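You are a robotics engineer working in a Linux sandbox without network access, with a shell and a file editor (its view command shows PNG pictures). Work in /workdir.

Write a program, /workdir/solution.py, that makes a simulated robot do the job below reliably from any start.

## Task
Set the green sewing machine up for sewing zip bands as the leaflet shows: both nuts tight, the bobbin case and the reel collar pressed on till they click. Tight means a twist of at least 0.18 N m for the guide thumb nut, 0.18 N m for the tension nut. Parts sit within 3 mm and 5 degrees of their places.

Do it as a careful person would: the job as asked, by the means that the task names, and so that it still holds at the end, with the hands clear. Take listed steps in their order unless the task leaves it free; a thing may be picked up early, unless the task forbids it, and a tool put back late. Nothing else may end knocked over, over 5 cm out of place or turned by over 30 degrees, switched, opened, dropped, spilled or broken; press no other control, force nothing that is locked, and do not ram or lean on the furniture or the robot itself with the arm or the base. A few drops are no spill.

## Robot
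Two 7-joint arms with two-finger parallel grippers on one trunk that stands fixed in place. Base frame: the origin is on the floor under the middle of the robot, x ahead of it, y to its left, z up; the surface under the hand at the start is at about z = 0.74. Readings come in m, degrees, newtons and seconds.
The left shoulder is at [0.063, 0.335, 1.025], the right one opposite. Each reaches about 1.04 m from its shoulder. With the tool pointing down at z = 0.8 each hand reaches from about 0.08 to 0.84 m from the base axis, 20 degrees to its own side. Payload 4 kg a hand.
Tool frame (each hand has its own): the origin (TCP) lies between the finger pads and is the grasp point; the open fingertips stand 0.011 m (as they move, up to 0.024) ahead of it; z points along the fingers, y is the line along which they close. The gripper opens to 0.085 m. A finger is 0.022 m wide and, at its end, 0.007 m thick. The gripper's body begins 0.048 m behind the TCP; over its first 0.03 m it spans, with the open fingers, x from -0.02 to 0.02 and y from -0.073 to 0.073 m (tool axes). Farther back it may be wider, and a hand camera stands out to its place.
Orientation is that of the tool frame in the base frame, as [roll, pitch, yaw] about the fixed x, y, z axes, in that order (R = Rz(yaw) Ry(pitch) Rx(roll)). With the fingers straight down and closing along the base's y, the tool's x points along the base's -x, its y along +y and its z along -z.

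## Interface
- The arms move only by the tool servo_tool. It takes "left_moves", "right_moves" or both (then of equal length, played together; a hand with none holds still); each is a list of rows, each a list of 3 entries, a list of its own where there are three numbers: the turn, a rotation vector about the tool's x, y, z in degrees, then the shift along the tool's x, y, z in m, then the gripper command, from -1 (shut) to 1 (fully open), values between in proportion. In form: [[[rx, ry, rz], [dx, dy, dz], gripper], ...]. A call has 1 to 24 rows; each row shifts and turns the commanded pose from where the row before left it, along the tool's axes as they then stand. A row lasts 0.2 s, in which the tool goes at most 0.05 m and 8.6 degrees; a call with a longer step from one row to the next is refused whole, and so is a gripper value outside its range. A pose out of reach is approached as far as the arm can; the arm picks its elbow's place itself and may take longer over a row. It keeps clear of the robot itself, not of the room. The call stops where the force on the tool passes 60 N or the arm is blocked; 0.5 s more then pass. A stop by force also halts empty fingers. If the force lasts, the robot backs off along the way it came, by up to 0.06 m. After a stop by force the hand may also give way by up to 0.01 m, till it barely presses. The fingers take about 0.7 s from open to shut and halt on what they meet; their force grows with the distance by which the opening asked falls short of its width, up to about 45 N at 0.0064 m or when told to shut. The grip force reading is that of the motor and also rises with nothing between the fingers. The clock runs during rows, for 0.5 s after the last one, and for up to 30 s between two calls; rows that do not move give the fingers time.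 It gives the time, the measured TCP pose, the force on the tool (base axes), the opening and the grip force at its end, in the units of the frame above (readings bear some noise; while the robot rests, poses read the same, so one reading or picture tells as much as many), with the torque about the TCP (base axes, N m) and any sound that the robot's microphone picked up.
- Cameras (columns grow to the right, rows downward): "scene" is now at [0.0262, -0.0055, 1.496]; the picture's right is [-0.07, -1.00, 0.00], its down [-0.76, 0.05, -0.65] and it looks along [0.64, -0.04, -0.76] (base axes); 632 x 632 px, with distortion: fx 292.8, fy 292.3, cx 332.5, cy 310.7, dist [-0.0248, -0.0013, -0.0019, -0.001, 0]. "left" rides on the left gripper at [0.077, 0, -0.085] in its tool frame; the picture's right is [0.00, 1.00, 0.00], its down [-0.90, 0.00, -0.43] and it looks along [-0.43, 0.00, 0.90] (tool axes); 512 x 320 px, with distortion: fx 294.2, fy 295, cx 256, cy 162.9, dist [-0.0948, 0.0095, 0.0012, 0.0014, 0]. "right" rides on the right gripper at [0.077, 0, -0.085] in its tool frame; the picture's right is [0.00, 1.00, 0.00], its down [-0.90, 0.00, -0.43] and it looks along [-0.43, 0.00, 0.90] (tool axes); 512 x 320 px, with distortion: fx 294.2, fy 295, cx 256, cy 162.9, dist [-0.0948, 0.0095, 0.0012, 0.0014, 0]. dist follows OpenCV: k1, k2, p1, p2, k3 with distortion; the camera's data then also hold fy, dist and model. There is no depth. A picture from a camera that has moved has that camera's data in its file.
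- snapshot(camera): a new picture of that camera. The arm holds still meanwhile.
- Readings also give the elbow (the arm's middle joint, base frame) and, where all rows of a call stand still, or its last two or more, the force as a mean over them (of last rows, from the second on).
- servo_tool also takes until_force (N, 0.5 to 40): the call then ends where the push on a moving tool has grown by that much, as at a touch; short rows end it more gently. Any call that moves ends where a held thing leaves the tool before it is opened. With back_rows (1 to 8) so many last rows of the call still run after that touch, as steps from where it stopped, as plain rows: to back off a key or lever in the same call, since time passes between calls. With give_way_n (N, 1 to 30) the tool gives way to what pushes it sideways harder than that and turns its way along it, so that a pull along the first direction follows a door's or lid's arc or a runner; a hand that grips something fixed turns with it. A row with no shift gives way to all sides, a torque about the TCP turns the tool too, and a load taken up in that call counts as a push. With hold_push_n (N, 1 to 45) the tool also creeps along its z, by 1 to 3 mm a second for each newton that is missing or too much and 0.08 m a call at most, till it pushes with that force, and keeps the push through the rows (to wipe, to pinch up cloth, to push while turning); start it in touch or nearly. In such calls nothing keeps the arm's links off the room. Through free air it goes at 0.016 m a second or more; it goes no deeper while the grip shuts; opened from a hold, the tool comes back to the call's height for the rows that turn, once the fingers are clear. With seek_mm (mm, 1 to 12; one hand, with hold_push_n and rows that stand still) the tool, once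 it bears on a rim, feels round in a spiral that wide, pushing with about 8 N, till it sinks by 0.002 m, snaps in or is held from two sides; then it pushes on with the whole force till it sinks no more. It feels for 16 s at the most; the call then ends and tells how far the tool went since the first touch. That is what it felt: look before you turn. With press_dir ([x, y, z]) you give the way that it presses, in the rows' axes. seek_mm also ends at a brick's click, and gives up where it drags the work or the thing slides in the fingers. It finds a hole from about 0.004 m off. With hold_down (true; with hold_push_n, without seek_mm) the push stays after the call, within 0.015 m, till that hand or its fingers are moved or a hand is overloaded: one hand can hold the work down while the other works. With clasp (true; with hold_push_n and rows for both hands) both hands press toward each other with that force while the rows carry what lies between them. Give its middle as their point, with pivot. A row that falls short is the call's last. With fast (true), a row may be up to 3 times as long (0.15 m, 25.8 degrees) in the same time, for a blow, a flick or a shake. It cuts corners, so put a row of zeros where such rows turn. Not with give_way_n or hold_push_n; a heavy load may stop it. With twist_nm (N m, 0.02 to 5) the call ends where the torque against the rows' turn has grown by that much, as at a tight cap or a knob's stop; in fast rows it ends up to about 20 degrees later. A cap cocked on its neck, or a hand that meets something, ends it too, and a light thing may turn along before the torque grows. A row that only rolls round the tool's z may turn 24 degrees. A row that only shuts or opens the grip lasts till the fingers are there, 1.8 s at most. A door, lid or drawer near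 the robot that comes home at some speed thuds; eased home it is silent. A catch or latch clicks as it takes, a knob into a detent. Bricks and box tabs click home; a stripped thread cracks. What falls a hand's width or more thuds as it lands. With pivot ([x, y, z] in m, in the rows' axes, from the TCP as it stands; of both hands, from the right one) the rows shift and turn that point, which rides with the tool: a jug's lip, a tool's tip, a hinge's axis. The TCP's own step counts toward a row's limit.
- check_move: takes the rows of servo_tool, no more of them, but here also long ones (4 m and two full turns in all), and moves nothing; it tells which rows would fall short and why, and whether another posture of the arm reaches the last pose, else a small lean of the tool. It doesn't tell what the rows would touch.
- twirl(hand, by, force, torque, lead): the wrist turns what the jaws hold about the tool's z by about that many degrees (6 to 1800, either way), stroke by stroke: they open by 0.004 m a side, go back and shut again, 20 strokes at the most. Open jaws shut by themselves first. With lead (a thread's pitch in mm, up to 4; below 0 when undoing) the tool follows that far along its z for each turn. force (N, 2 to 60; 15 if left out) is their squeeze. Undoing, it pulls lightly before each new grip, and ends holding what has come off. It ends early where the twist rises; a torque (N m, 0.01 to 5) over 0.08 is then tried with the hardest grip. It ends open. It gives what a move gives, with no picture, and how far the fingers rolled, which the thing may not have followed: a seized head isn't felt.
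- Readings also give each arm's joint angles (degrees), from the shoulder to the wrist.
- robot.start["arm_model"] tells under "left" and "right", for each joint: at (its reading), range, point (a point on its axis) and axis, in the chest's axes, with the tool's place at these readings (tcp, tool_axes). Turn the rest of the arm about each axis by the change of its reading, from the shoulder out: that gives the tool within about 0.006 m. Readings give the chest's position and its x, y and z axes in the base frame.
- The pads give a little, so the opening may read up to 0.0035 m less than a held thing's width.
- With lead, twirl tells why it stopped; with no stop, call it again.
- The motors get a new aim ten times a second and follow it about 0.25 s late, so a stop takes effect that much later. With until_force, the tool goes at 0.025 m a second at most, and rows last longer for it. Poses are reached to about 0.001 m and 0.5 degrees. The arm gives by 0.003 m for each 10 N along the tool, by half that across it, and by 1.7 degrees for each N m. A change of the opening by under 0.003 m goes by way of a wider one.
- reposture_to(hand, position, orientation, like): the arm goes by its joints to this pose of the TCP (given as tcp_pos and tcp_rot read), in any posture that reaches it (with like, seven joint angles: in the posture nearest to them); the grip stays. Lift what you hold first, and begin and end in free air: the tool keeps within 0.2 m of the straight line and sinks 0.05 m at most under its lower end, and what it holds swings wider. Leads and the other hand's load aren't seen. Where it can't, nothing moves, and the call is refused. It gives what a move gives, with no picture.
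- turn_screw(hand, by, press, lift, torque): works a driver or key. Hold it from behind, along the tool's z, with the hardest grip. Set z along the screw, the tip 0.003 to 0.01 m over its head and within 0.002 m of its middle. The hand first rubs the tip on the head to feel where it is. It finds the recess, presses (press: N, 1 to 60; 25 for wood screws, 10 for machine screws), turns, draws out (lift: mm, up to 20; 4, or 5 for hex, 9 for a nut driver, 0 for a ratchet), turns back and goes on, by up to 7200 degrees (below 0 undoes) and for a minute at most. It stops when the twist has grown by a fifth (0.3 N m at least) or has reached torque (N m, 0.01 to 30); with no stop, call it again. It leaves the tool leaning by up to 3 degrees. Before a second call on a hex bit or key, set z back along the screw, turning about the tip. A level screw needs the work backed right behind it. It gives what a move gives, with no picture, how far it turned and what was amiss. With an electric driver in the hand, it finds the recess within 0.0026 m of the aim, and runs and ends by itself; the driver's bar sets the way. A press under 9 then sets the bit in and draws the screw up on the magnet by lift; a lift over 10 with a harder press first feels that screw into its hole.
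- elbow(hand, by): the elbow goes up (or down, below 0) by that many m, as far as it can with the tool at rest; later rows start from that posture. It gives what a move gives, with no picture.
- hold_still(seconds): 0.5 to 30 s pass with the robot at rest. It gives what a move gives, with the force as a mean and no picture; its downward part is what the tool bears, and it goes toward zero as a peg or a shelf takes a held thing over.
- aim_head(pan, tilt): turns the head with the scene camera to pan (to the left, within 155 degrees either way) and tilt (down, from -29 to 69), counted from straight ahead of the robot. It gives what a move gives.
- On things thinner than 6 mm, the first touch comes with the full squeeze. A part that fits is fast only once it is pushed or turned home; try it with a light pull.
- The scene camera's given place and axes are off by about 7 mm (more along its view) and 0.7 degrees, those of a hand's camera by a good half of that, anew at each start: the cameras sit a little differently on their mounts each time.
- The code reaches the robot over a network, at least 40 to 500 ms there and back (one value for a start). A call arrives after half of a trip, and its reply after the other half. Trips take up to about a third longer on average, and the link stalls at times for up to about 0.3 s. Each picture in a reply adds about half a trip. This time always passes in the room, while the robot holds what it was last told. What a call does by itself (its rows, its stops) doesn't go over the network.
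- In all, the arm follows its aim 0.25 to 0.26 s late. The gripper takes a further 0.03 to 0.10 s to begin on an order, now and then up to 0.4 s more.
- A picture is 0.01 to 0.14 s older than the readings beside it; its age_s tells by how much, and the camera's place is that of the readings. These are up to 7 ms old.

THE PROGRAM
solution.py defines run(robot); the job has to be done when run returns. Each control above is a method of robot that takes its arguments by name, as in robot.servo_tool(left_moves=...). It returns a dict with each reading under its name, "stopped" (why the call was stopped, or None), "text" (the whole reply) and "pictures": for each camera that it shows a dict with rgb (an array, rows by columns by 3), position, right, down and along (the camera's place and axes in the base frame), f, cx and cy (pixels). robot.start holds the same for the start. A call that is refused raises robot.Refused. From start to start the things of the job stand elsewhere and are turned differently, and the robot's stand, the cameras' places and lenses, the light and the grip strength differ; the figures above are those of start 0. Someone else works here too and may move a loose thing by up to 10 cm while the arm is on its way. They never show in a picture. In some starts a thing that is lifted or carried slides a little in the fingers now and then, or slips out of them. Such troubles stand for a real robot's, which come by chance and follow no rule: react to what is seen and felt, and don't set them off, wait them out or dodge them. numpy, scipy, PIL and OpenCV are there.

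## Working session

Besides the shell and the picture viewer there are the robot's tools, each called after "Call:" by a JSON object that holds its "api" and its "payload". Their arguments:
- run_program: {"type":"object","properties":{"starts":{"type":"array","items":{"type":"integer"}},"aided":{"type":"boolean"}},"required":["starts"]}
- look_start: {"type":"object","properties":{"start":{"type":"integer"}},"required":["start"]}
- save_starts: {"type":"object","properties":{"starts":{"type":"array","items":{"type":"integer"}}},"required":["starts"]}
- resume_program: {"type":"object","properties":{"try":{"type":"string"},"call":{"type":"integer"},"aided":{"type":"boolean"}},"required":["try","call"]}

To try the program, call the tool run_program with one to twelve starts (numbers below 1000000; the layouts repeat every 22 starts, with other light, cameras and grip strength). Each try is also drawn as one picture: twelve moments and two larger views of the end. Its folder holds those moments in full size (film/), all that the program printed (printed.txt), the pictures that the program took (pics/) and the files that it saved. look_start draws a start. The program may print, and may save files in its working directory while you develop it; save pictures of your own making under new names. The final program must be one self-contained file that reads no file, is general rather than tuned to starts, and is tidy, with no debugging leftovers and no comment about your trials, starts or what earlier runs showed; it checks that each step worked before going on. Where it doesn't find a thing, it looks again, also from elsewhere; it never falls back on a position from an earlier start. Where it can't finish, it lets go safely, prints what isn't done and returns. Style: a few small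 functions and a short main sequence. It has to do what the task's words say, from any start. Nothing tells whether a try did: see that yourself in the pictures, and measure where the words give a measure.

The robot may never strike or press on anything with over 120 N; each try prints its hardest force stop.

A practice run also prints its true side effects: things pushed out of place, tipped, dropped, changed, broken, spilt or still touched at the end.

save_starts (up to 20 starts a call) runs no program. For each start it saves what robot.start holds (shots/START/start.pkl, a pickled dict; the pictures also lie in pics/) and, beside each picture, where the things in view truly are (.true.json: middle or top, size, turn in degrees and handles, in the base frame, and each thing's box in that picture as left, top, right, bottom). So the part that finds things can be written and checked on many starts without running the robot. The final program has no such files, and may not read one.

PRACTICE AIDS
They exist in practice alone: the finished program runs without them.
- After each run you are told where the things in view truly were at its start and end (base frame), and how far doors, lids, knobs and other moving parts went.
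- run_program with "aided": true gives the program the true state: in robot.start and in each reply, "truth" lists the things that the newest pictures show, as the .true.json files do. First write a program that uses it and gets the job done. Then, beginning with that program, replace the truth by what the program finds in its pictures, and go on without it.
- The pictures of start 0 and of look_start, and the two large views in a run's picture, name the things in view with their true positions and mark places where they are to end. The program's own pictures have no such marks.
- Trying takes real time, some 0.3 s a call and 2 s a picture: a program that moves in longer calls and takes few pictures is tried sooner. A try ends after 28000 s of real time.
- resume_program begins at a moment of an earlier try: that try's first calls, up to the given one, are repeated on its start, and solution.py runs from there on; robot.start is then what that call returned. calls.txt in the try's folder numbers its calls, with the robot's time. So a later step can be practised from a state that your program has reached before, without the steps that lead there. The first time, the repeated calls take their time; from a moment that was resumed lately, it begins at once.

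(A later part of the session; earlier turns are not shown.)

```bash
cd /workdir && cat src/c_parts.py
```

```text
# ---------------------------------------------------------------- the parts
# A part's frame lies in the middle of its underside.

@dataclass
class Hold:
    """A way to grip a part."""
    width: float
    low: float                  # how high over its underside the pads end
    middle: float = 0.0         # the place on its x axis
    yaw: float = 0.0            # the tool's, in its frame
    true: bool = True           # whether the pads line it up well enough to fit it
    steepest: float = 32.0      # with more lean the pads would get too little of its side

    @property
    def leans(self):
        return tuple(lean for lean in (0, -6, 6, -12, 12, -18, 18, -25, 25, -32, 32) if abs(lean) <= self.steepest)

    def grasp(self, lean):
        """The tool's pose in the part's frame. Steep leans are for parts that lie on their side."""
        inset, low = min(6, 0.35 * abs(lean)), self.low
        if abs(lean) > 40:
            inset, low = min(inset, (self.width / 2 - 1.5) / np.cos(np.radians(lean)) - 11), max(low - 7, 2)
        axes = downward([self.yaw], [lean])[0]
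        height = low + (11 - inset) * abs(np.sin(np.radians(lean)))
        return pose([self.middle, 0, height] - axes @ [-np.sign(lean) * inset, 0, fingertip(self.width)], axes)


@dataclass
class Seat:
    """Where a part belongs, in the machine's frame."""
    centre: tuple
    height: float
    rise: float                 # how far above it the part first meets the machine
    clicks: bool = False
    thread: float = 0.0         # how much higher a nut rests before it is screwed down
    play: float = 0.0           # how far it slides on by itself after the pads have come to rest
    slack: float = 3.5          # any higher than this, and it may have caught on a rim

    @property
    def approach(self):
        return max(self.rise + 14, 30)


@dataclass(eq=False)
class Part:
    name: str
    seat: Seat
    holds: list
    solids: list
    holes: list                 # rims that show besides the solids' edges: (radius, z, centre)
    looks: list                 # (material, points of it)
    spot: tuple                 # the blob to search for: (material, middle, radius)
    round: bool = True
    reversible: bool = False    # the same upside down
    pose: np.ndarray = None     # where it was last seen
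    leads: list = field(default_factory=list)       # other poses worth a look
    failed: list = field(default_factory=list)      # tool poses from which it could not be gripped
    shifts: int = 0             # how often it has been set down elsewhere
    done: bool = False

    def at(self, frame):
        return [solid.moved(frame) for solid in self.solids]

    def middle(self, frames):
        return frames[..., :3, :3] @ np.mean(self.extent, axis=0) + frames[..., :3, 3]

    def lowest(self, frame):
        return min(apply(frame, self.rims[:, :3])[:, 2].min(), frame[2, 3])

    def rims(self):
        """Points and directions along all its sharp edges."""
        rows = np.vstack([solid.edges() for solid in self.solids])
        across = np.cross(rows[:, 3:], [0.3, 0.5, 0.8])
        across /= length(across)[:, None]
        probes = [rows[:, :3] + a * across + b * np.cross(rows[:, 3:], across) for a, b, _ in ring(0.25, 0, count=16)]
        buried = np.mean(np.min([solid.distance(np.array(probes)) for solid in self.solids], axis=0) < 0, axis=0)
        sharp = (abs(buried - 0.5) > 0.13) & (buried < 0.9)
        return np.vstack([rows[sharp]] + [circle(radius, z, centre) for radius, z, centre in self.holes])

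    def edges(self, eye):
        """Those of its edges and outlines that show from eye, all in its own frame."""
        rows = [self.rims]
        for solid in self.solids:
            if solid.radius and solid.half[2] > 3:
                across = min(solid.radius / max(length(eye[:2]), 1e-6), 1.0)
                for angle in np.arctan2(eye[1], eye[0]) + np.arccos(across) * np.array([-1, 1]):
                    out = np.array([np.cos(angle), np.sin(angle), 0])
                    way = UP - solid.taper * out
                    heights = np.linspace(-0.7, 0.7, int(2 + solid.half[2] / 4))[:, None] * solid.half[2]
                    line = solid.frame[:3, 3] + solid.radius * out + heights * way
                    rows.append(np.c_[line, np.tile(way, (len(line), 1))])
        rows = np.vstack(rows)
        sight = eye - rows[:, :3]
        probes = rows[:, :3] + np.array([0.8, 2, 4, 7, 11, 17, 26, 40])[:, None, None] * sight / length(sight)[:, None]
        free = np.min([solid.distance(probes).min(0) for solid in self.solids], axis=0) > -0.2
        return rows[free, :3], rows[free, 3:]

    def extent(self):
        return np.minimum(self.rims[:, :3].min(0), 0), self.rims[:, :3].max(0)

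    @property
    def size(self):
        return np.ptp(self.extent, axis=0).max()

    @property
    def radius(self):
        return self.extent[1][1]

    @property
    def flip(self):
        return pose(UP * self.extent[1][2], [180, 0, 0])

    def twins(self, frame):
        """All the poses that stand for the same state as this one."""
        if not self.round:
            return frame[None]
        level = np.degrees(np.arctan2(frame[2, 1], frame[2, 0]))
        frames = frame @ stack(0, turn(np.outer(level + np.arange(0, 360, 10), UP)))
        return np.vstack([frames, frames @ self.flip]) if self.reversible else frames

    def spheres(self):
        return np.c_[self.rims[::3, :3], np.zeros(len(self.rims[::3]))]


class Spring(Part):
    """A part that shows as coils of wire."""
    COILS, MIDDLE, WIRE = np.linspace(1.4, 16.6, 5), 5.4, 1.0

    def edges(self, eye):
        rows = np.vstack([circle(self.MIDDLE, z) for z in self.COILS])
        across = np.cross(rows[:, 3:], eye - rows[:, :3])
        points = np.vstack([rows[:, :3] + across * side * self.WIRE / length(across)[:, None] for side in (1, -1)])
        x, y, z = (points + np.arange(1, 20)[:, None, None] * (eye - points) / length(eye - points)[:, None]).T
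        gaps = np.hypot(np.hypot(x, y) - self.MIDDLE, abs(z[..., None] - self.COILS).min(-1))
        free = gaps.min(1) > self.WIRE - 0.15
        return points[free], np.tile(rows[:, 3:], (2, 1))[free]


def round_part(name, seat, hold, material, solids, holes, kind=Part, **more):
    radius, height = max(s.radius for s in solids), holes[0][1]
    face = np.vstack([ring(radius * share, height - 2, count=8) for share in (0.55, 0.8)])
    more = {"looks": [(material, face)], "spot": (material, (0, 0, height - 2), radius), **more}
    return kind(name, seat, [hold], solids, [(r, z, (0, 0)) for r, z in holes], **more)


def make_parts():
    """The parts in the leaflet's order."""
    def disc(height):
        return round_part("tension disc", Seat(TOP_POST, height, 254 - height), Hold(32, 0.7, steepest=18), "metal",
                          [rod(12.4, (0.5, 3.8), taper=-1.7), rod(15.9, (3.8, 4.4))], [(3.4, 6.8)], reversible=True)

    return [
        round_part("bobbin case", Seat(BAY, 18.5, 20, clicks=True), Hold(33.5, 3.6, steepest=18), "black",
                   [rod(17, (1.2, 8.6), bore=13.8), rod(13.8, (1.2, 3.2)), rod(2.6, (3.2, 11.3))],
                   [(13.8, 9.3), (1, 12.9)]),
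        round_part("large bobbin", Seat(BAY, 21, 17, play=1.4, slack=4.5), Hold(25.6, 5.2, steepest=18), "metal",
                   [rod(12.9, (0.5, 11))], [(3, 11.2)], reversible=True),
        Part("bay cover plate", Seat(BAY, 33, 8, slack=1.3),
             [Hold(35.4, 4.8, -12, yaw) for yaw in (0, 180)] + [Hold(13.4, 4.8, -12, yaw) for yaw in (90, 270)],
             [box((-32.8, 32.8), (-32.8, 32.8), (1, 2.8)), box((-18.7, -5.3), (-17.6, 17.6), (2.8, 14.3))], [],
             [("grey", corners((-28, 8, 28), (-28, 0, 28), [3])), ("black", corners((-15, -9), (-13, 0, 13), [14]))],
             ("grey", (0, 0, 3), 36), round=False),
        Part("zip guide", Seat((-34, -60), BED, 21),
             [Hold(37.2, 6.5, -33, yaw) for yaw in (90, 270)] + [Hold(43.6, 1.5, -15.5, yaw, False) for yaw in (0, 180)],
             [box((-51.6, -48.8), (-21.8, 21.8), (0, 13.7)), box((-17, -14.4), (-21.8, 21.8), (0, 13.7)),
              box((-48.8, -17), (-21.8, 21.8), (0, 2.5)), box((-14.4, 52.2), (-11, 11), (0, 5))],
             [(3.7, 5, (6.1, 0)), (3.7, 5, (38.1, 0))],
             [("brass", corners((-47, -33, -19), (-17, 0, 17), [5])), ("brass", corners((-4, 14, 30, 47), (-7, 7), [4]))],
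             ("brass", (-33, 0, 5), 23), round=False),
        round_part("guide thumb nut", Seat(STUD, 40.7, 16, thread=6.3), Hold(25.6, 5.5), "black",
                   [rod(8, (0, 4.8)), rod(12.8, (4.8, 14.6))], [(3.5, 16), (11.7, 16), (3.5, 0)]),
        disc(211), disc(218),
        round_part("tension spring", Seat(TOP_POST, 225, 29), Hold(13.2, 6), "wire",
                   [rod(6.6, (0.3, 17.2))], [(4.4, 17)], Spring, reversible=True, spot=("wire", (0, 0, 11), 7),
                   looks=[("wire", np.vstack([ring(3, z, count=5) for z in (8, 15)]))]),
        round_part("tension nut", Seat(TOP_POST, 243, 11, thread=6), Hold(27.6, 5.5), "red",
                   [rod(8, (0, 5)), rod(13.8, (5, 14.6))], [(3.3, 16), (12.7, 16), (3.3, 0)]),
        round_part("cone dish", Seat(CONE_POST, 16, 72), Hold(57, 2), "black",
                   [rod(28.7, (0.3, 10.8), bore=26.8), rod(26.8, (0.3, 4))], [(26.8, 11.7), (5.6, 4)]),
        round_part("small thread cone", Seat(CONE_POST, 20, 68), Hold(39.5, 65), "cream",
                   [rod(22.1, (4, 88), taper=0.093), rod(9.2, (88, 102)), rod(24.3, (0, 4))], [(6, 102)],
                   spot=("blue", (0, 0, 98), 10),
                   looks=[("cream", np.vstack([ring(14, z, count=6) for z in (50, 84)])), ("blue", ring(7.5, 101, count=6))]),
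        round_part("zip reel", Seat(REEL_POST, 14, 46), Hold(55.7, 12), "cream",
                   [rod(28, (0, 30))], [(5.7, 30)], reversible=True),
        round_part("reel collar", Seat(REEL_POST, 45, 15, clicks=True), Hold(27.4, 5.5), "blue",
                   [rod(13.9, (0.6, 12.7))], [(5.4, 13.3)], reversible=True),
    ]


# ---------------------------------------------------------------- finding parts

def outline(part, frame, shot, solids):
    """The part's edges that a shot would show at this pose: their points, their pixels and normals in the
    picture, and shares that keep edges that fall together from counting twice."""
    points, ways = part.edges(apply(inverse(frame), shot.eye))
    points, ahead = apply(frame, points), apply(frame, points + ways)
    pixels = shot.project(points)
    along = shot.project(ahead) - pixels
    seen = shot.sees(points, solids) & (length(along) > 0.1)
    seen &= seen.mean() > 0.4
    pixels, along = pixels[seen], along[seen]
    normals, apart = along[:, ::-1] * [-1, 1] / length(along)[:, None], pixels[:, None] - pixels
    overlap = ((apart * normals).sum(-1) / 1.8) ** 2 + (length(apart) / (4 * length(along) + 1)) ** 2
    return points[seen], pixels, normals, 1 / np.exp(-overlap).sum(0)


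def sweep(part, frame, shots, solids, shifts):
    """Tries the pose at each of the shifts; gives how much of its outline shows at the best one, and that pose."""
    middles, score = part.middle(frame) + np.vstack([[0, 0, 0], shifts]), np.zeros(len(shifts))
    for shot in shots:
        _, pixels, normals, shares = outline(part, frame, shot, solids)
        if len(pixels):
            centres, ranges = shot.project(middles), length(middles - shot.eye)
            moved = centres[1:, None] + (pixels - centres[0]) * (ranges[0] / ranges[1:, None, None])
            doubled = np.c_[normals[:, 0] ** 2 - normals[:, 1] ** 2, 2 * normals.prod(1)] * shares[:, None]
            score += read(shot.grain, moved).reshape(len(shifts), -1) @ doubled.ravel() / np.sqrt(shares.sum())
    return score.max(), pose(shifts[score.argmax()]) @ frame


def fit_part(part, frame, shots, solids, slack, reaches=(3, 2, 2), axes=np.eye(3)):
    """Moves the pose onto the part's edges in the shots, within slack along and about the given axes.
    Gives the pose, the share of its edges that were found, and how much edge there was to find."""
    moved = np.zeros(6)
    for reach in reaches:
        handle, rows = pose(part.middle(frame), axes), []
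        for shot in shots:
            points, pixels, normals, shares = outline(part, frame, shot, solids)
            if len(points):
                change, steps = slopes(shot.rgb, pixels, normals, reach)
                offsets, strength = edge_offsets(length(change), steps, reach)
                ends = (pixels + normals * offsets[:, None])[:, None] + normals[:, None, ::-1] * [[1, -1], [-1, 1]]
                askew = length(np.diff(read(shot.rgb, ends), axis=1)[:, 0])
                rows.append(np.c_[pixel_shifts(shot, points, normals, handle), offsets, ramp(strength - askew, 1, 8), shares])
        if not rows:
            return frame, 0.0, 0.0
        jacobian, (offsets, weights, shares) = np.vstack(rows)[:, :6], np.vstack(rows)[:, 6:].T
        step = robust_step(jacobian, offsets, weights * shares, 0.3 * reach, -moved, np.array(slack, float))
        moved += step
        frame = handle @ pose(step[:3], step[3:]) @ inverse(handle) @ frame
    return frame, np.average(weights * np.exp(-((offsets - jacobian @ step) / 0.9) ** 2), weights=shares), shares.sum()


def colour_match(part, frames, shots, solids):
    """For a stack of poses, how well the shots show the part's materials there and none of them around it."""
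    low, high = part.extent
    if part.round:
        around = ring(high[0] + 3 + 0.3 * high[2], 0.6 * high[2], count=16)
    else:
        around = part.rims[:, :3] + 5 * np.sign(part.rims[:, :3]) * [1, 1, 0]
        around = around[np.min([solid.distance(around) for solid in part.solids], axis=0) > 4.5][::6]
    probes = [(material, points, 1 / len(part.looks)) for material, points in part.looks] + [(part.spot[0], around, -0.7)]
    middles = frames[:, :3, :3] @ part.spot[1] + frames[:, :3, 3]
    total, count = np.zeros(len(frames)), np.full(len(frames), 0.3)
    for shot in shots:
        seen = shot.sees(middles, solids)
        if seen.any():
            for material, points, weight in probes:
                world = points @ frames[seen, :3, :3].transpose(0, 2, 1) + frames[seen, None, :3, 3]
                total[seen] += weight * read(shot.colours[material], shot.project(world)).mean(1)
            count += seen
    return total / count


def blobs(shot, material, radius, height):
    """The pixels of the clearest blobs of a material that have about this radius at this height."""
    size = radius * shot.focal[0] / max(length(shot.on_level(shot.centre, TABLE + 8 + height)[0] - shot.eye), 80)
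    shrink = min(1.0, 5 / size)
    small = cv2.resize(shot.colours[material], None, fx=shrink, fy=shrink, interpolation=cv2.INTER_AREA)
    blob = cv2.GaussianBlur(small, (0, 0), 0.55 * size * shrink) - cv2.GaussianBlur(small, (0, 0), 1.3 * size * shrink)
    rows, columns = np.nonzero((blob == cv2.dilate(blob, np.ones((5, 5)))) & (blob > 0.08))
    best = np.argsort(-blob[rows, columns])[:5 if radius > 10 else 14]
    return (np.c_[columns, rows][best] + 0.5) / shrink - 0.5


LIFTS = (0, 8, 16)      # the table, a parts block, a pedestal on it


def ground(points, machine):
    """The height of the table, or of the machine's board, bed or seats, under each point."""
    local, height = apply(inverse(machine), points), np.zeros(len(points))
    for solid in BODY[:5] + SEATS[1:]:
        over = solid.distance(np.c_[local[:, :2], np.full(len(local), solid.frame[2, 3])]) < 0
        height[over] = np.maximum(height[over], solid.frame[2, 3] + solid.half[2])
    return TABLE + height


def lies(part):
    """The ways in which the part may rest on the origin's level, as poses; the upright ones come first."""
    if not part.round:
        turns = [turn([0, 0, yaw]) for yaw in range(0, 360, 12)]
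    else:
        turns = [np.eye(3)] + [turn([180, 0, 0])] * (not part.reversible)
        turns += [turn(22 * axis) for axis in ring(1, 0, count=6) if part.extent[1][0] > 10]
        if part.extent[1][2] > 0.8 * part.extent[1][0]:
            turns += [turn([0, 0, yaw]) @ turn([90, 0, 0]) for yaw in np.arange(12) * (15 if part.reversible else 30)]
    return np.array([pose(-UP * part.lowest(pose(rotation=rotation)), rotation) for rotation in turns])


def guesses(part, shots, machine):
    """Poses of the part that would account for the blobs of its material, on the table or raised on a block."""
    material, middle, radius = part.spot
    frames = []
    for shot in shots:
        pixels = blobs(shot, material, radius, middle[2])
        for lie, lift in itertools.product(lies(part) if len(pixels) else (), LIFTS):
            offset = apply(lie, middle)
            level = ground(shot.on_level(pixels, TABLE + offset[2] + 15), machine)
            for point in shot.on_level(pixels, np.maximum(level, TABLE + lift) + offset[2]):
                frames.append(lie.copy())
                frames[-1][:3, 3] += point - offset
    return np.reshape(frames, (-1, 4, 4))


@dataclass
class Sighting:
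    pose: np.ndarray
    sure: float         # from 0 to about 0.9
    evidence: float     # tells apart the ways in which a part may lie at one place


def rate(part, frame, shots, solids, level):
    """Fits a pose to the shots, keeping it level or not, and judges the fit."""
    reaches = (7, 5, 4, 3, 2, 2) if not part.round else (3, 2, 2) if level else (4, 3, 3, 2, 2, 2)
    frame, support, amount = fit_part(part, frame, shots, solids, [5, 5, 4, *[1e-3 if level else 15] * 2, 15], reaches)
    colour = ramp(colour_match(part, frame[None], shots, solids)[0], -0.2, 0.35)
    support *= colour * ramp(TABLE - part.lowest(frame), 8, 2.5) * min(len(shots) / 2, 1)
    support *= (1 if level else 0.92) * (1 if frame[2, 2] > -0.5 else 0.96)
    return Sighting(frame, support, (support - 0.3) * amount)


def best_lie(part, frames, shots, machine):
    """The best sighting to be had from some guessed poses at one place."""
    middle, blinds = part.middle(frames[0]), [solid.moved(machine) for solid in BODY]
    views = sorted((shot for shot in shots if shot.sees(middle[None], blinds)[0]), key=lambda s: length(s.eye - middle))[:4]
    steps, level, askew = np.arange(-10.5, 11, 1.5), [], []
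    for frame in frames if views else ():
        floor = ground(part.middle(frame)[None], machine)[0]
        lifts = np.maximum(floor, TABLE + np.array(LIFTS)) - part.lowest(frame)
        if abs(frame[2, 2]) > 0.999:
            level += [sweep(part, frame, views, blinds, corners(steps, steps, [lift])) for lift in set(lifts)]
        else:
            askew.append(sweep(part, frame, views, blinds, corners(steps, steps, lifts[0] + np.arange(-10, 13, 2))))
    level, askew = ([frame for _, frame in sorted(swept, key=lambda found: -found[0])[:4]] for swept in (level, askew))
    rated = [rate(part, frame, views, blinds, True) for frame in level]
    rated += [rate(part, frame, views, blinds, False) for frame in askew + level[:0 if part.round else 3]]
    return max(rated, key=lambda sighting: sighting.evidence, default=Sighting(frames[0], 0, 0))


def sightings(part, shots, machine, solids, places, tries):
    """The part's likeliest places that are clear of the solids, the best first.
    At each, so many ways of lying are tried."""
    frames = guesses(part, shots, machine)
    middles, ways = part.middle(frames), frames[:, :3, 2 if part.round else 0]
    spots = frames[:, :3, :3] @ part.spot[1] + frames[:, :3, 3]
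    left = (abs(middles[:, 0] - 610) < 370) & (abs(middles[:, 1]) < 675)
    for solid in solids:
        left &= solid.distance(middles) > 2
    match = colour_match(part, frames, shots, [solid.moved(machine) for solid in BODY])
    match, found = match + 0.1 * (abs(frames[:, 2, 2]) > 0.999), []
    while len(found) < places and left.any():
        here = left & (length((spots - spots[np.argmax(np.where(left, match, -9))])[:, :2]) < part.spot[2] + 10)
        left &= ~here
        chosen = []
        while len(chosen) < tries and here.any():
            best = np.argmax(np.where(here, match, -9))
            alike = here & (length(ways - ways[best]) < 0.01)
            chosen.append(np.median(frames[alike & (length((spots - spots[best])[:, :2]) < 17)], axis=0))
            here &= ~alike
        found.append(best_lie(part, chosen, shots, machine))
    found = [one for one in found if all(solid.distance(part.middle(one.pose)) > 0 for solid in solids)]
    return sorted(found, key=lambda sighting: -sighting.sure)
```

```bash
cd /workdir && cat src/d_arm.py src/e_bench.py src/f_stock.py
```

```text
# ---------------------------------------------------------------- where an arm can be

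DOWN = np.diag([-1.0, 1.0, -1.0])
UPPER_ARM, FOREARM, HAND = 421.0, 314.0, 309.5
WIDE = 85.0
STIFFNESS = np.array([6.0, 6.0, 2.6])       # N per mm


def stack(positions, rotations):
    frames = np.tile(np.eye(4), (len(rotations), 1, 1))
    frames[:, :3, :3], frames[:, :3, 3] = rotations, positions
    return frames


def downward(yaws, leans):
    """Tool orientations for each pair: at yaw 0 the camera is on the robot's side, and a lean above 0 raises it."""
    return turn(np.outer(yaws, UP)) @ DOWN @ turn(np.outer(leans, [0, 1, 0]))


def frames_of(settings):
    """Tool poses from rows of x, y, z, yaw, and the fingers' lean toward x and y."""
    swing = turn(np.c_[settings[:, 5], -settings[:, 4], np.zeros(len(settings))])
    return stack(settings[:, :3], swing @ turn(np.outer(settings[:, 3], UP)) @ DOWN)


def nearest(spheres, solids):
    """The gap between each sphere (x, y, z, radius in the last axis) and the table or the nearest solid, up to 25."""
    points, radii = spheres[..., :3].reshape(-1, 3), spheres[..., 3].ravel()
    low, high = (points.T - radii - 25).copy(), (points.T + radii + 25).copy()
    lowest, highest = low.min(1, initial=np.inf), high.max(1, initial=-np.inf)
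    gaps = np.minimum(points[:, 2] - TABLE - radii, 25.0)
    for solid in solids:
        start, end = solid.bounds
        if np.all((start < highest) & (end > lowest)):
            near = np.flatnonzero((low[2] < end[2]) & (low[1] < end[1]) & (high[1] > start[1])
                                  & (low[0] < end[0]) & (high[0] > start[0]))
            if len(near):
                gaps[near] = np.minimum(gaps[near], solid.distance(points[near]) - radii[near])
    return gaps.reshape(spheres.shape[:-1])


def carried(frames, spheres):
    points = spheres[:, :3] @ frames[:, :3, :3].transpose(0, 2, 1) + frames[:, None, :3, 3]
    return np.concatenate([points, np.broadcast_to(spheres[:, 3:], points.shape[:2] + (1,))], axis=-1)


class Reach:
    """An arm's geometry, with its elbow up."""

    def __init__(self, shoulder):
        self.shoulder = shoulder
        self.trail = np.zeros((0, 6))       # the settings of its latest routes

    def joints(self, frames):
        """Elbow, wrist, the camera's turn away from the elbow, and the room left to the nearest joint limit."""
        x, z = frames[:, :3, 0], frames[:, :3, 2]
        wrist = frames[:, :3, 3] - HAND * z
        span = length(wrist - self.shoulder)
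        out = (wrist - self.shoulder) / span[:, None]
        along = (UPPER_ARM ** 2 - FOREARM ** 2 + span ** 2) / (2 * span)
        rise = UP - out * out[:, 2:]
        rise *= (np.sqrt(np.maximum(UPPER_ARM ** 2 - along ** 2, 0)) / length(rise))[:, None]
        elbow = self.shoulder + out * along[:, None] + rise
        back = (elbow - wrist) / length(elbow - wrist)[:, None]
        bend = np.degrees(np.arccos(np.clip(-(back * z).sum(1), -1, 1)))
        roll = np.degrees(np.arctan2((np.cross(x, back) * z).sum(1), (back * x).sum(1))) % 360
        ease = np.min([722 - span, span - 285, bend - 18, 108 - bend, roll - 22, 338 - roll], axis=0)
        return elbow, wrist, roll, ease

    def room(self, frames, opening, solids, load=None):
        """For each tool pose, the gap to the surroundings and the room to the joint limits.
        The pads may come 3 mm closer than the rest; load holds spheres that ride with the tool."""
        elbow, wrist, _, ease = self.joints(frames)
        spheres = carried(frames, np.vstack([hand_spheres(opening)] + ([] if load is None else [load])))
        low_elbow = elbow - UP * 0.3 * np.maximum(elbow[:, 2:] - wrist[:, 2:], 0)
        forearm = [np.c_[wrist + (low_elbow - wrist) * share, np.full(len(frames), 50)] for share in (0.15, 0.3, 0.5, 0.7)]
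        gaps = nearest(np.concatenate([spheres, np.stack(forearm, axis=1)], axis=1), solids)
        gaps[:, :FINGER_SPHERES] += 3
        return gaps.min(1), ease

    def setting(self, frame):
        """The row for frames_of, with the yaw counted so that going from row to row avoids the wrist's stop."""
        z = frame[:3, 2]
        lean = z[:2] / max(length(z[:2]), 1e-9) * np.degrees(np.arctan2(length(z[:2]), -z[2]))
        x = turn([lean[1], -lean[0], 0]).T @ frame[:3, 0]
        _, wrist, roll, _ = self.joints(frame[None])
        about = np.degrees(np.arctan2(*(wrist[0] - self.shoulder)[1::-1])) + roll[0]
        return np.r_[frame[:3, 3], about + (np.degrees(np.arctan2(-x[1], -x[0])) - about + 180) % 360 - 180, lean]

    def waypoints(self, start, goal):
        """Settings that a route may go through: over either end, drawn in or not, and between them."""
        rows = []
        for end, other in ((start, goal), (goal, start)):
            out = (end[:2] - self.shoulder[:2]) / length(end[:2] - self.shoulder[:2])
            for lift, pull in itertools.product((0, 30, 70, 120, 190, 260, 330), (0, 50, 120)):
                place = end[:3] + np.r_[-out * pull, lift]
                rows += [np.r_[place, end[3:]], np.r_[place, other[3], end[4:]], np.r_[place, end[3], out * 15]]
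            rows += [np.r_[end[:3] - back * frames_of(end[None])[0, :3, 2], end[3:]] for back in (50, 110)]
        middle = (start + goal) / 2
        for x, y, z in itertools.product((400, middle[0], 760), (start[1], middle[1], goal[1]), (870, 960, 1060)):
            rows.append(np.r_[x, y, z, middle[3], np.interp(x, (400, 760), (0, 25)), 0])
        return np.array(rows)

    def route(self, start, goal, opening, solids, load, margin, scatter):
        """The settings of a short way between two tool poses that keeps the margin, or None.
        So many waypoints as scatter says are added by chance."""
        start, goal = self.setting(start), self.setting(goal)
        nodes = np.vstack([start, goal, self.waypoints(start, goal), self.trail])
        chance = np.random.default_rng(len(self.trail))
        nodes = np.vstack([nodes, chance.choice(nodes, scatter) + chance.normal(0, [30, 30, 30, 25, 12, 12], (scatter, 6))])
        gaps, ease = self.room(frames_of(nodes), opening, solids, load)
        keep = (np.arange(len(nodes)) < 2) | ((gaps > margin) & (ease > 0))
        nodes, gaps, ease = nodes[keep], np.minimum(gaps[keep] - 1, margin), np.minimum(ease[keep] - 3, 0)

        def free(a, b):
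            share = np.linspace(0, 1, int(3 + 4 * rows_between(nodes[a], nodes[b])))
            way = share * 45 * rows_between(nodes[a], nodes[b])
            found = self.room(frames_of(nodes[a] + np.outer(share, nodes[b] - nodes[a])), opening, solids, load)
            needed = np.minimum(np.minimum(gaps[a] + 0.1 * way, gaps[b] + 0.1 * way[::-1]), margin)
            return np.all(found[0] > needed) and np.all(found[1] > min(ease[a], ease[b]))

        change = nodes[:, None] - nodes
        cost = rows_between(0, change) + length(change[..., :3]) / 90 + 4
        known = set()
        for _ in range(1500):
            distance, before = dijkstra(cost, indices=0, return_predecessors=True)
            if np.isinf(distance[1]):
                return None
            path = [1]
            while path[0] != 0:
                path.insert(0, before[path[0]])
            for leg in sorted(zip(path, path[1:]), key=lambda pair: min(pair)):
                if leg not in known and not free(*leg):
                    cost[leg] = np.inf
                    break
                known.add(leg)
            else:
                return nodes[path]
        return None


def rows_between(a, b):
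    """How many rows of 45 mm and 8 degrees it takes from one setting to another."""
    change = b - a
    return np.maximum(length(change[..., :3]) / 45, (abs(change[..., 3]) + length(change[..., 4:])) / 8)


# ---------------------------------------------------------------- moving an arm

class Arm(Reach):
    """One arm: its readings, the pose that it was last sent to (aim), and its moves."""

    def __init__(self, robot, side):
        self.robot, self.side, self.sign = robot, side, 1 if side == "left" else -1
        start = robot.start
        super().__init__(1000 * np.array(start["chest position"]) + [60, 335 * self.sign, 0])
        self.take(start)
        self.aim, self.asked, self.moves, self.heard = self.tool, WIDE, 1, ""
        picture = start["pictures"][side]
        left, _, right = np.linalg.svd(np.array([picture["right"], picture["down"], picture["along"]]).T)
        self.camera = Camera(inverse(self.tool) @ pose(1000 * np.array(picture["position"]), left @ right))
        self.home = stack([330, 520 * self.sign, 1100], downward([180], [0]))[0]

    def take(self, reply):
        def reading(name):
            return np.array(reply.get(f"{self.side}_mean {name}", reply[f"{self.side}_{name}"]))
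        self.tool = pose(1000 * reading("tcp_pos"), Rotation.from_euler("xyz", reading("tcp_rot"), True).as_matrix())
        self.force, self.torque = reading("force"), reading("ft_torque")
        self.opening, self.elbow = 1000 * reading("opening"), 1000 * reading("elbow")
        return reply

    def play(self, frames, **options):
        """Sends the tool through these poses; tells whether one of the options has ended that early."""
        for first in range(0, len(frames), 24):
            rows = []
            for frame in frames[first:first + 24]:
                step = inverse(self.aim) @ frame
                spin, shift = turn_vector(step[:3, :3]).round(1), step[:3, 3].round(1)
                rows.append([spin.tolist(), (shift / 1000).round(4).tolist(), self.asked / 42.5 - 1])
                self.aim = self.aim @ pose(shift, spin)
            reply = self.take(self.robot.servo_tool(**{f"{self.side}_moves": rows}, **options))
            self.heard += str(reply.get("heard") or "")
            stopped = reply["stopped"] or next((key for key in reply if "out of reach" in key), None)
            if stopped:
                self.aim = self.tool
                if "left the tool" in stopped:
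                    raise Lost("it slipped out of the fingers")
                if "seek_mm" not in options and not (reply["stopped"] and "asked" in stopped):
                    raise Trouble(f"the {self.side} arm was stopped: {stopped}")
                return True
        return False

    def glide(self, goal, speed=1.0):
        """Goes straight to a pose or setting through free air, gently at both ends."""
        start = self.setting(self.aim)
        goal = self.setting(goal) if goal.ndim == 2 else goal
        steps = np.r_[0.4, np.ones(int(rows_between(start, goal) / speed)), 0.7, 0.4, 0.15, 0.05, 0]
        self.play(frames_of(start + np.outer(np.cumsum(steps) / steps.sum(), goal - start)))
        error = inverse(self.aim) @ self.tool
        if length(self.force) < 3:
            self.moves = self.moves + 1 if length(error[:3, 3]) < 4 else 1
            gain = max(1 / self.moves, 0.25)
            self.aim = self.aim @ pose(gain * error[:3, 3], gain * turn_vector(error[:3, :3]))

    def lower(self, depth, force):
        """Goes straight down by depth, or till the push has grown by force; tells whether it touched."""
        top = self.aim
        touched = self.play([raised(top, -z) for z in np.linspace(0, depth, int(depth / 4) + 2)[1:]], until_force=force)
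        if touched:
            self.aim = raised(top, self.tool[2, 3] - top[2, 3])
        return touched

    def press(self):
        """Pushes down with about 12 N from a touch, and eases off without ever pulling."""
        self.play([raised(self.aim, -z) for z in (1.5, 3, 4.5, 4.5, 4.5, 3, 2, 1)])

    def seek(self):
        """Feels round for the hole or post under the held part and pushes it on, then takes the load off."""
        if not self.play([self.aim] * 3, seek_mm=4, hold_push_n=8, press_dir=(-self.aim[2, :3]).tolist()):
            self.aim = pose(-self.force / STIFFNESS) @ self.tool
            self.play([self.tool] * 3)
        self.moves = 0

    def set_opening(self, width):
        width = float(np.clip(width, 0, WIDE))
        if abs(width - self.asked) > 0.5:
            self.asked = width
            self.play([self.aim] * 2)

    def follow(self, route):
        self.trail = np.vstack([self.trail, route])[-12:]
        for setting in route[1:]:
            self.glide(setting)
        if length(self.elbow - self.joints(self.tool[None])[0][0]) > 60:
            self.take(self.robot.elbow(hand=self.side, by=0.2))
            self.aim = self.tool

    def unfold(self):
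        """Goes to its home pose in a posture with the elbow up."""
        angles = Rotation.from_matrix(self.home[:3, :3]).as_euler("xyz", degrees=True)
        self.take(self.robot.reposture_to(hand=self.side, position=(self.home[:3, 3] / 1000).tolist(),
                                          orientation=angles.tolist(), like=[-34, 0, 0, 97, 0, 83, 34]))
        self.aim, self.moves = self.tool, 1

    def rest(self):
        return self.take(self.robot.hold_still(seconds=0.5))

    def shoot(self):
        self.rest()
        picture = self.robot.snapshot(camera=self.side)["pictures"][self.side]
        return Shot(picture, self.camera, self.tool, self.opening)


# ---------------------------------------------------------------- the bench

# For the left hand: where its camera stands, and the tool's yaw and lean. The right hand's are mirrored.
SURVEY = [((400, 440, 1160), 180, 15), ((500, 480, 1170), 180, 22), ((600, 440, 1170), 180, 25),
          ((690, 480, 1170), 180, 28), ((770, 420, 1160), 180, 30), ((770, 110, 1150), 180, 25),
          ((600, 130, 1150), 180, 25), ((560, 230, 1140), 270, 0), ((420, 120, 1140), 180, 15),
          ((560, -60, 1150), 90, 0)]

CLUTTER = box((200, 1100), (-900, 900), (TABLE, TABLE + 22))     # blocks and trays may lie anywhere


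def backdrop(shots, machine):
    """Solids for the leaflets and the wall, which rise behind the machine and lean away from it."""
    xs, ys = np.arange(700, 1100, 5.0), np.arange(-560, 760, 5.0)
    grid = np.stack(np.meshgrid(xs, ys, [TABLE]), -1)[:, :, 0]
    seen = np.array([shot.sees(grid, [solid.moved(machine) for solid in BODY]) for shot in shots])
    wood = np.array([read(shot.colours["wood"], shot.project(grid)) > 0.5 for shot in shots]) & seen
    covered = ((wood.sum(0) <= 0.25 * seen.sum(0)) & (seen.any(0) | (xs > 850))).astype(np.uint8)
    covered = cv2.morphologyEx(covered, cv2.MORPH_CLOSE, np.ones((3, 3), np.uint8))
    covered = cv2.morphologyEx(covered, cv2.MORPH_OPEN, np.ones((23, 23), np.uint8))
    solids = [box((1010, 1100), (-900, 900), (TABLE, 1600))]
    for first in range(0, len(ys), 12):
        rows, columns = np.nonzero(covered[first:first + 12])
        if len(columns) and xs[columns.min()] < 930:
            span = ys[first + rows[columns < columns.min() + 12]]
            foot = pose([xs[columns.min()] - 4, 0, TABLE], [0, 36, 0])
            solids.append(box((0, 120), (span.min() - 10, span.max() + 10), (0, 335)).moved(foot))
    return solids


class Bench:
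    """Both arms and all that is known of the work on the table."""

    def __init__(self, robot):
        self.arms = [Arm(robot, "left"), Arm(robot, "right")]
        self.parts = make_parts()
        self.machine, self.body, self.fixed = None, [], []
        self.busy = None        # the arm that is away from its home pose
        self.held = None        # the move whose part is in its fingers

    def solids(self, *without):
        """Everything that a hand has to keep clear of, but for the given parts."""
        loose = [part for part in self.parts if part.pose is not None and part not in without]
        return self.fixed + [solid for part in loose for solid in part.at(part.pose)]

    def seat_of(self, part):
        return self.machine @ pose([*part.seat.centre, part.seat.height])

    def way(self, arm, start, goal, opening, move):
        """A free route between two tool poses, with the part of a move in the hand if there is one; or None."""
        part = move and move.part
        load = move and carried(inverse(move.grasp)[None], part.spheres)[0]
        for margin, scatter in ((16, 0), (11, 0), (7, 200)):
            route = arm.route(start, goal, opening, self.solids(part) + [CLUTTER], load, margin, scatter)
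            if route is not None:
                return route
        return None

    def travel(self, arm, goal):
        """Takes the arm and what it holds to a pose, once the other arm is out of the way."""
        if self.busy not in (None, arm):
            self.park()
        self.busy = arm
        route = self.way(arm, arm.aim, goal, arm.opening, self.held)
        if route is None:
            raise Trouble(f"the {arm.side} arm has no free way")
        arm.follow(route)

    def park(self):
        if self.busy:
            self.travel(self.busy, self.busy.home)
            self.busy = None

    def survey(self):
        """Looks over the whole table from high above with both hands' cameras."""
        shots = []
        for arm in self.arms:
            for eye, yaw, lean in SURVEY:
                axes = downward([yaw * arm.sign], [lean])[0]
                self.travel(arm, pose(np.multiply(eye, [1, arm.sign, 1]) - axes @ arm.camera.mount[:3, 3], axes))
                arm.set_opening(WIDE)
                shots.append(arm.shoot())
            learn_wood(shots[-len(SURVEY):])
        return shots

    def find_machine(self, shots):
        self.machine = fit_machine(shots, rough_machine(shots))
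        self.body = [solid.moved(self.machine) for solid in BODY]
        self.fixed = self.body + [solid.moved(self.machine) for solid in CONTROLS + POSTS + SEATS]
        self.fixed += backdrop(shots, self.machine)

    def viewpoint(self, arm, point, slant, distance=180, avoid=()):
        """A free pose from which the hand's camera sees a point, about slant degrees from straight above
        and not from where the shots in avoid were taken; with its cost."""
        yaws, leans, ranges, aside = corners(range(0, 360, 20), (-15, -5, 7, 20, 33, 48),
                                             distance + np.array([0, 50, 110]), (-0.4, 0, 0.4)).T
        axes = downward(yaws, leans)
        sight = aside[:, None] * (axes @ arm.camera.mount[:3, 0]) + axes @ arm.camera.mount[:3, :3] @ [0, -0.1, 1]
        sight /= length(sight)[:, None]
        eyes = point - sight * ranges[:, None]
        frames = stack(eyes - axes @ arm.camera.mount[:3, 3], axes)
        solids = self.solids()
        gaps, ease = arm.room(frames, WIDE, solids)
        rays = point + UP * 8 + (eyes - point)[:, None] * np.linspace(0.2, 1, 17)[:, None]
        blocked = nearest(np.concatenate([rays, np.zeros(rays.shape[:2] + (1,))], axis=-1), self.body).min(1) < 14
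        roll = arm.joints(frames)[2] - arm.joints(arm.aim[None])[2]
        cost = abs(np.degrees(np.arccos(-sight[:, 2])) - slant) / 6 + (ranges - distance) / 25
        cost += abs(roll) / 60 + 3 * abs(aside) + 12 * blocked
        for shot in avoid:
            cost += 10 * ramp(length(sight - (point - shot.eye) / length(point - shot.eye)), 0.5, 0.1)
        cost[(gaps < 20) | (ease < 4)] = np.inf
        return frames[cost.argmin()], cost.min()

    def look_at(self, arm, point, slant, **options):
        """Takes a close picture of a point, with this arm unless the other gets a much better view."""
        views = [(self.viewpoint(other, point, slant, **options), other) for other in self.arms]
        (frame, cost), arm = min(views, key=lambda view: view[0][1] + 5 * (view[1] is not arm))
        if np.isinf(cost):
            raise Trouble("no camera gets a view of it")
        self.travel(arm, frame)
        arm.set_opening(WIDE)
        return arm.shoot()


# ---------------------------------------------------------------- knowing where the parts are

SURE = 0.36


def allot(bench, parts, shots, places):
    """Searches the survey for these parts and shares the places found among them, since some look alike."""
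    found = [(one, row) for row, part in enumerate(parts) for one in sightings(
        part, shots, bench.machine, bench.solids(), places * (2 if part.size < 20 else 1), 3 if part.round else 8)]
    spots, table = [], {}
    for one, row in sorted(found, key=lambda pair: -pair[0].sure):
        part = parts[row]
        middle = part.middle(one.pose)[:2]
        same = [length(middle - spot) < 0.7 * (part.radius + radius) for spot, radius in spots]
        if not any(same):
            spots.append((middle, part.radius))
        table.setdefault((row, (same + [True]).index(True)), one)
    worth = np.zeros((len(parts), len(spots)))
    for index, one in table.items():
        worth[index] = max(one.sure - 0.3, 0)
    for row, part in enumerate(parts):
        part.leads = [one.pose for index, one in table.items() if index[0] == row and one.sure > 0.12][:6]
    for row, column in zip(*linear_sum_assignment(worth, maximize=True)):
        if worth[row, column] > 0.12:
            parts[row].pose = table[row, column].pose


def take_stock(bench, shots):
    """Looks for every part whose place is not known: in the survey, then closely wherever it might be."""
    for places in (4, 12):
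        allot(bench, [part for part in bench.parts if part.pose is None], shots, places)
    for part in sorted(bench.parts, key=lambda part: -part.size):
        if part.pose is None:
            nooks = [bench.machine @ pose([*BAY, 18.5]), bench.seat_of(part)]
            any(inspect(bench, part, lead) for lead in part.leads[:2] + nooks + part.leads[2:])


def inspect(bench, part, guess):
    """Takes two close views of where the part may be and follows what they show.
    Sets its pose and gives the views, if it is there or nearby."""
    for _ in range(3):
        point, others = part.middle(guess), bench.solids(part)
        if any(solid.distance(point) < 0 for solid in others[len(bench.fixed):]) and not on_seat(bench, part, guess):
            break
        arm, distance = bench.arms[int(point[1] < bench.machine[1, 3])], 240 if part.radius > 20 else 180
        shots = [bench.look_at(arm, point, 0, distance=distance)]
        shots.append(bench.look_at(bench.busy, point, 33, distance=distance, avoid=shots))
        if on_seat(bench, part, guess):
            found = [rate(part, guess, shots, bench.body, True)]
        else:
            found = [best_lie(part, [guess], shots, bench.machine)]
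        found += sightings(part, shots, bench.machine, others, 3, 20 if part.round else 14)
        best = max(found, key=lambda one: one.evidence if one.sure > SURE else one.sure - 9)
        near = length(part.middle(best.pose) - point) < 25
        if near and best.sure > SURE - 0.05 * (part.size < 20):
            part.pose = settled(bench, part, best.pose)
            return shots
        if near or best.sure < 0.2:
            break
        guess = best.pose
    part.pose = None
    return None


def on_seat(bench, part, frame):
    offset = frame[:3, 3] - bench.seat_of(part)[:3, 3]
    return length(offset[:2]) < 4 and -4 < offset[2] < part.seat.rise and tilt(frame) < 10


def settled(bench, part, frame):
    """Makes a pose that is nearly level, and nearly at a height where things rest, exactly so."""
    if part.reversible and frame[2, 2] < 0:
        frame = frame @ part.flip
    if tilt(frame) < np.clip(170 / part.size, 3, 7):
        floor = TABLE + part.seat.height if on_seat(bench, part, frame) else ground(frame[None, :3, 3], bench.machine)[0]
        level = min(np.maximum(floor, TABLE + np.array(LIFTS)), key=lambda z: abs(z - frame[2, 3]))
        if abs(level - frame[2, 3]) < 2.8:
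            return pose([*frame[:2, 3], level], [0, 0, heading(frame)])
    return frame


def locate(bench, part):
    """Gives close views of the part; where it is not where it was, the whole table is searched again."""
    for _ in range(3):
        for guess in [part.pose] if part.pose is not None else part.leads[:2]:
            shots = inspect(bench, part, guess)
            if shots:
                return shots
        take_stock(bench, bench.survey())
    raise Missing(f"the {part.name} is nowhere to be seen")
```

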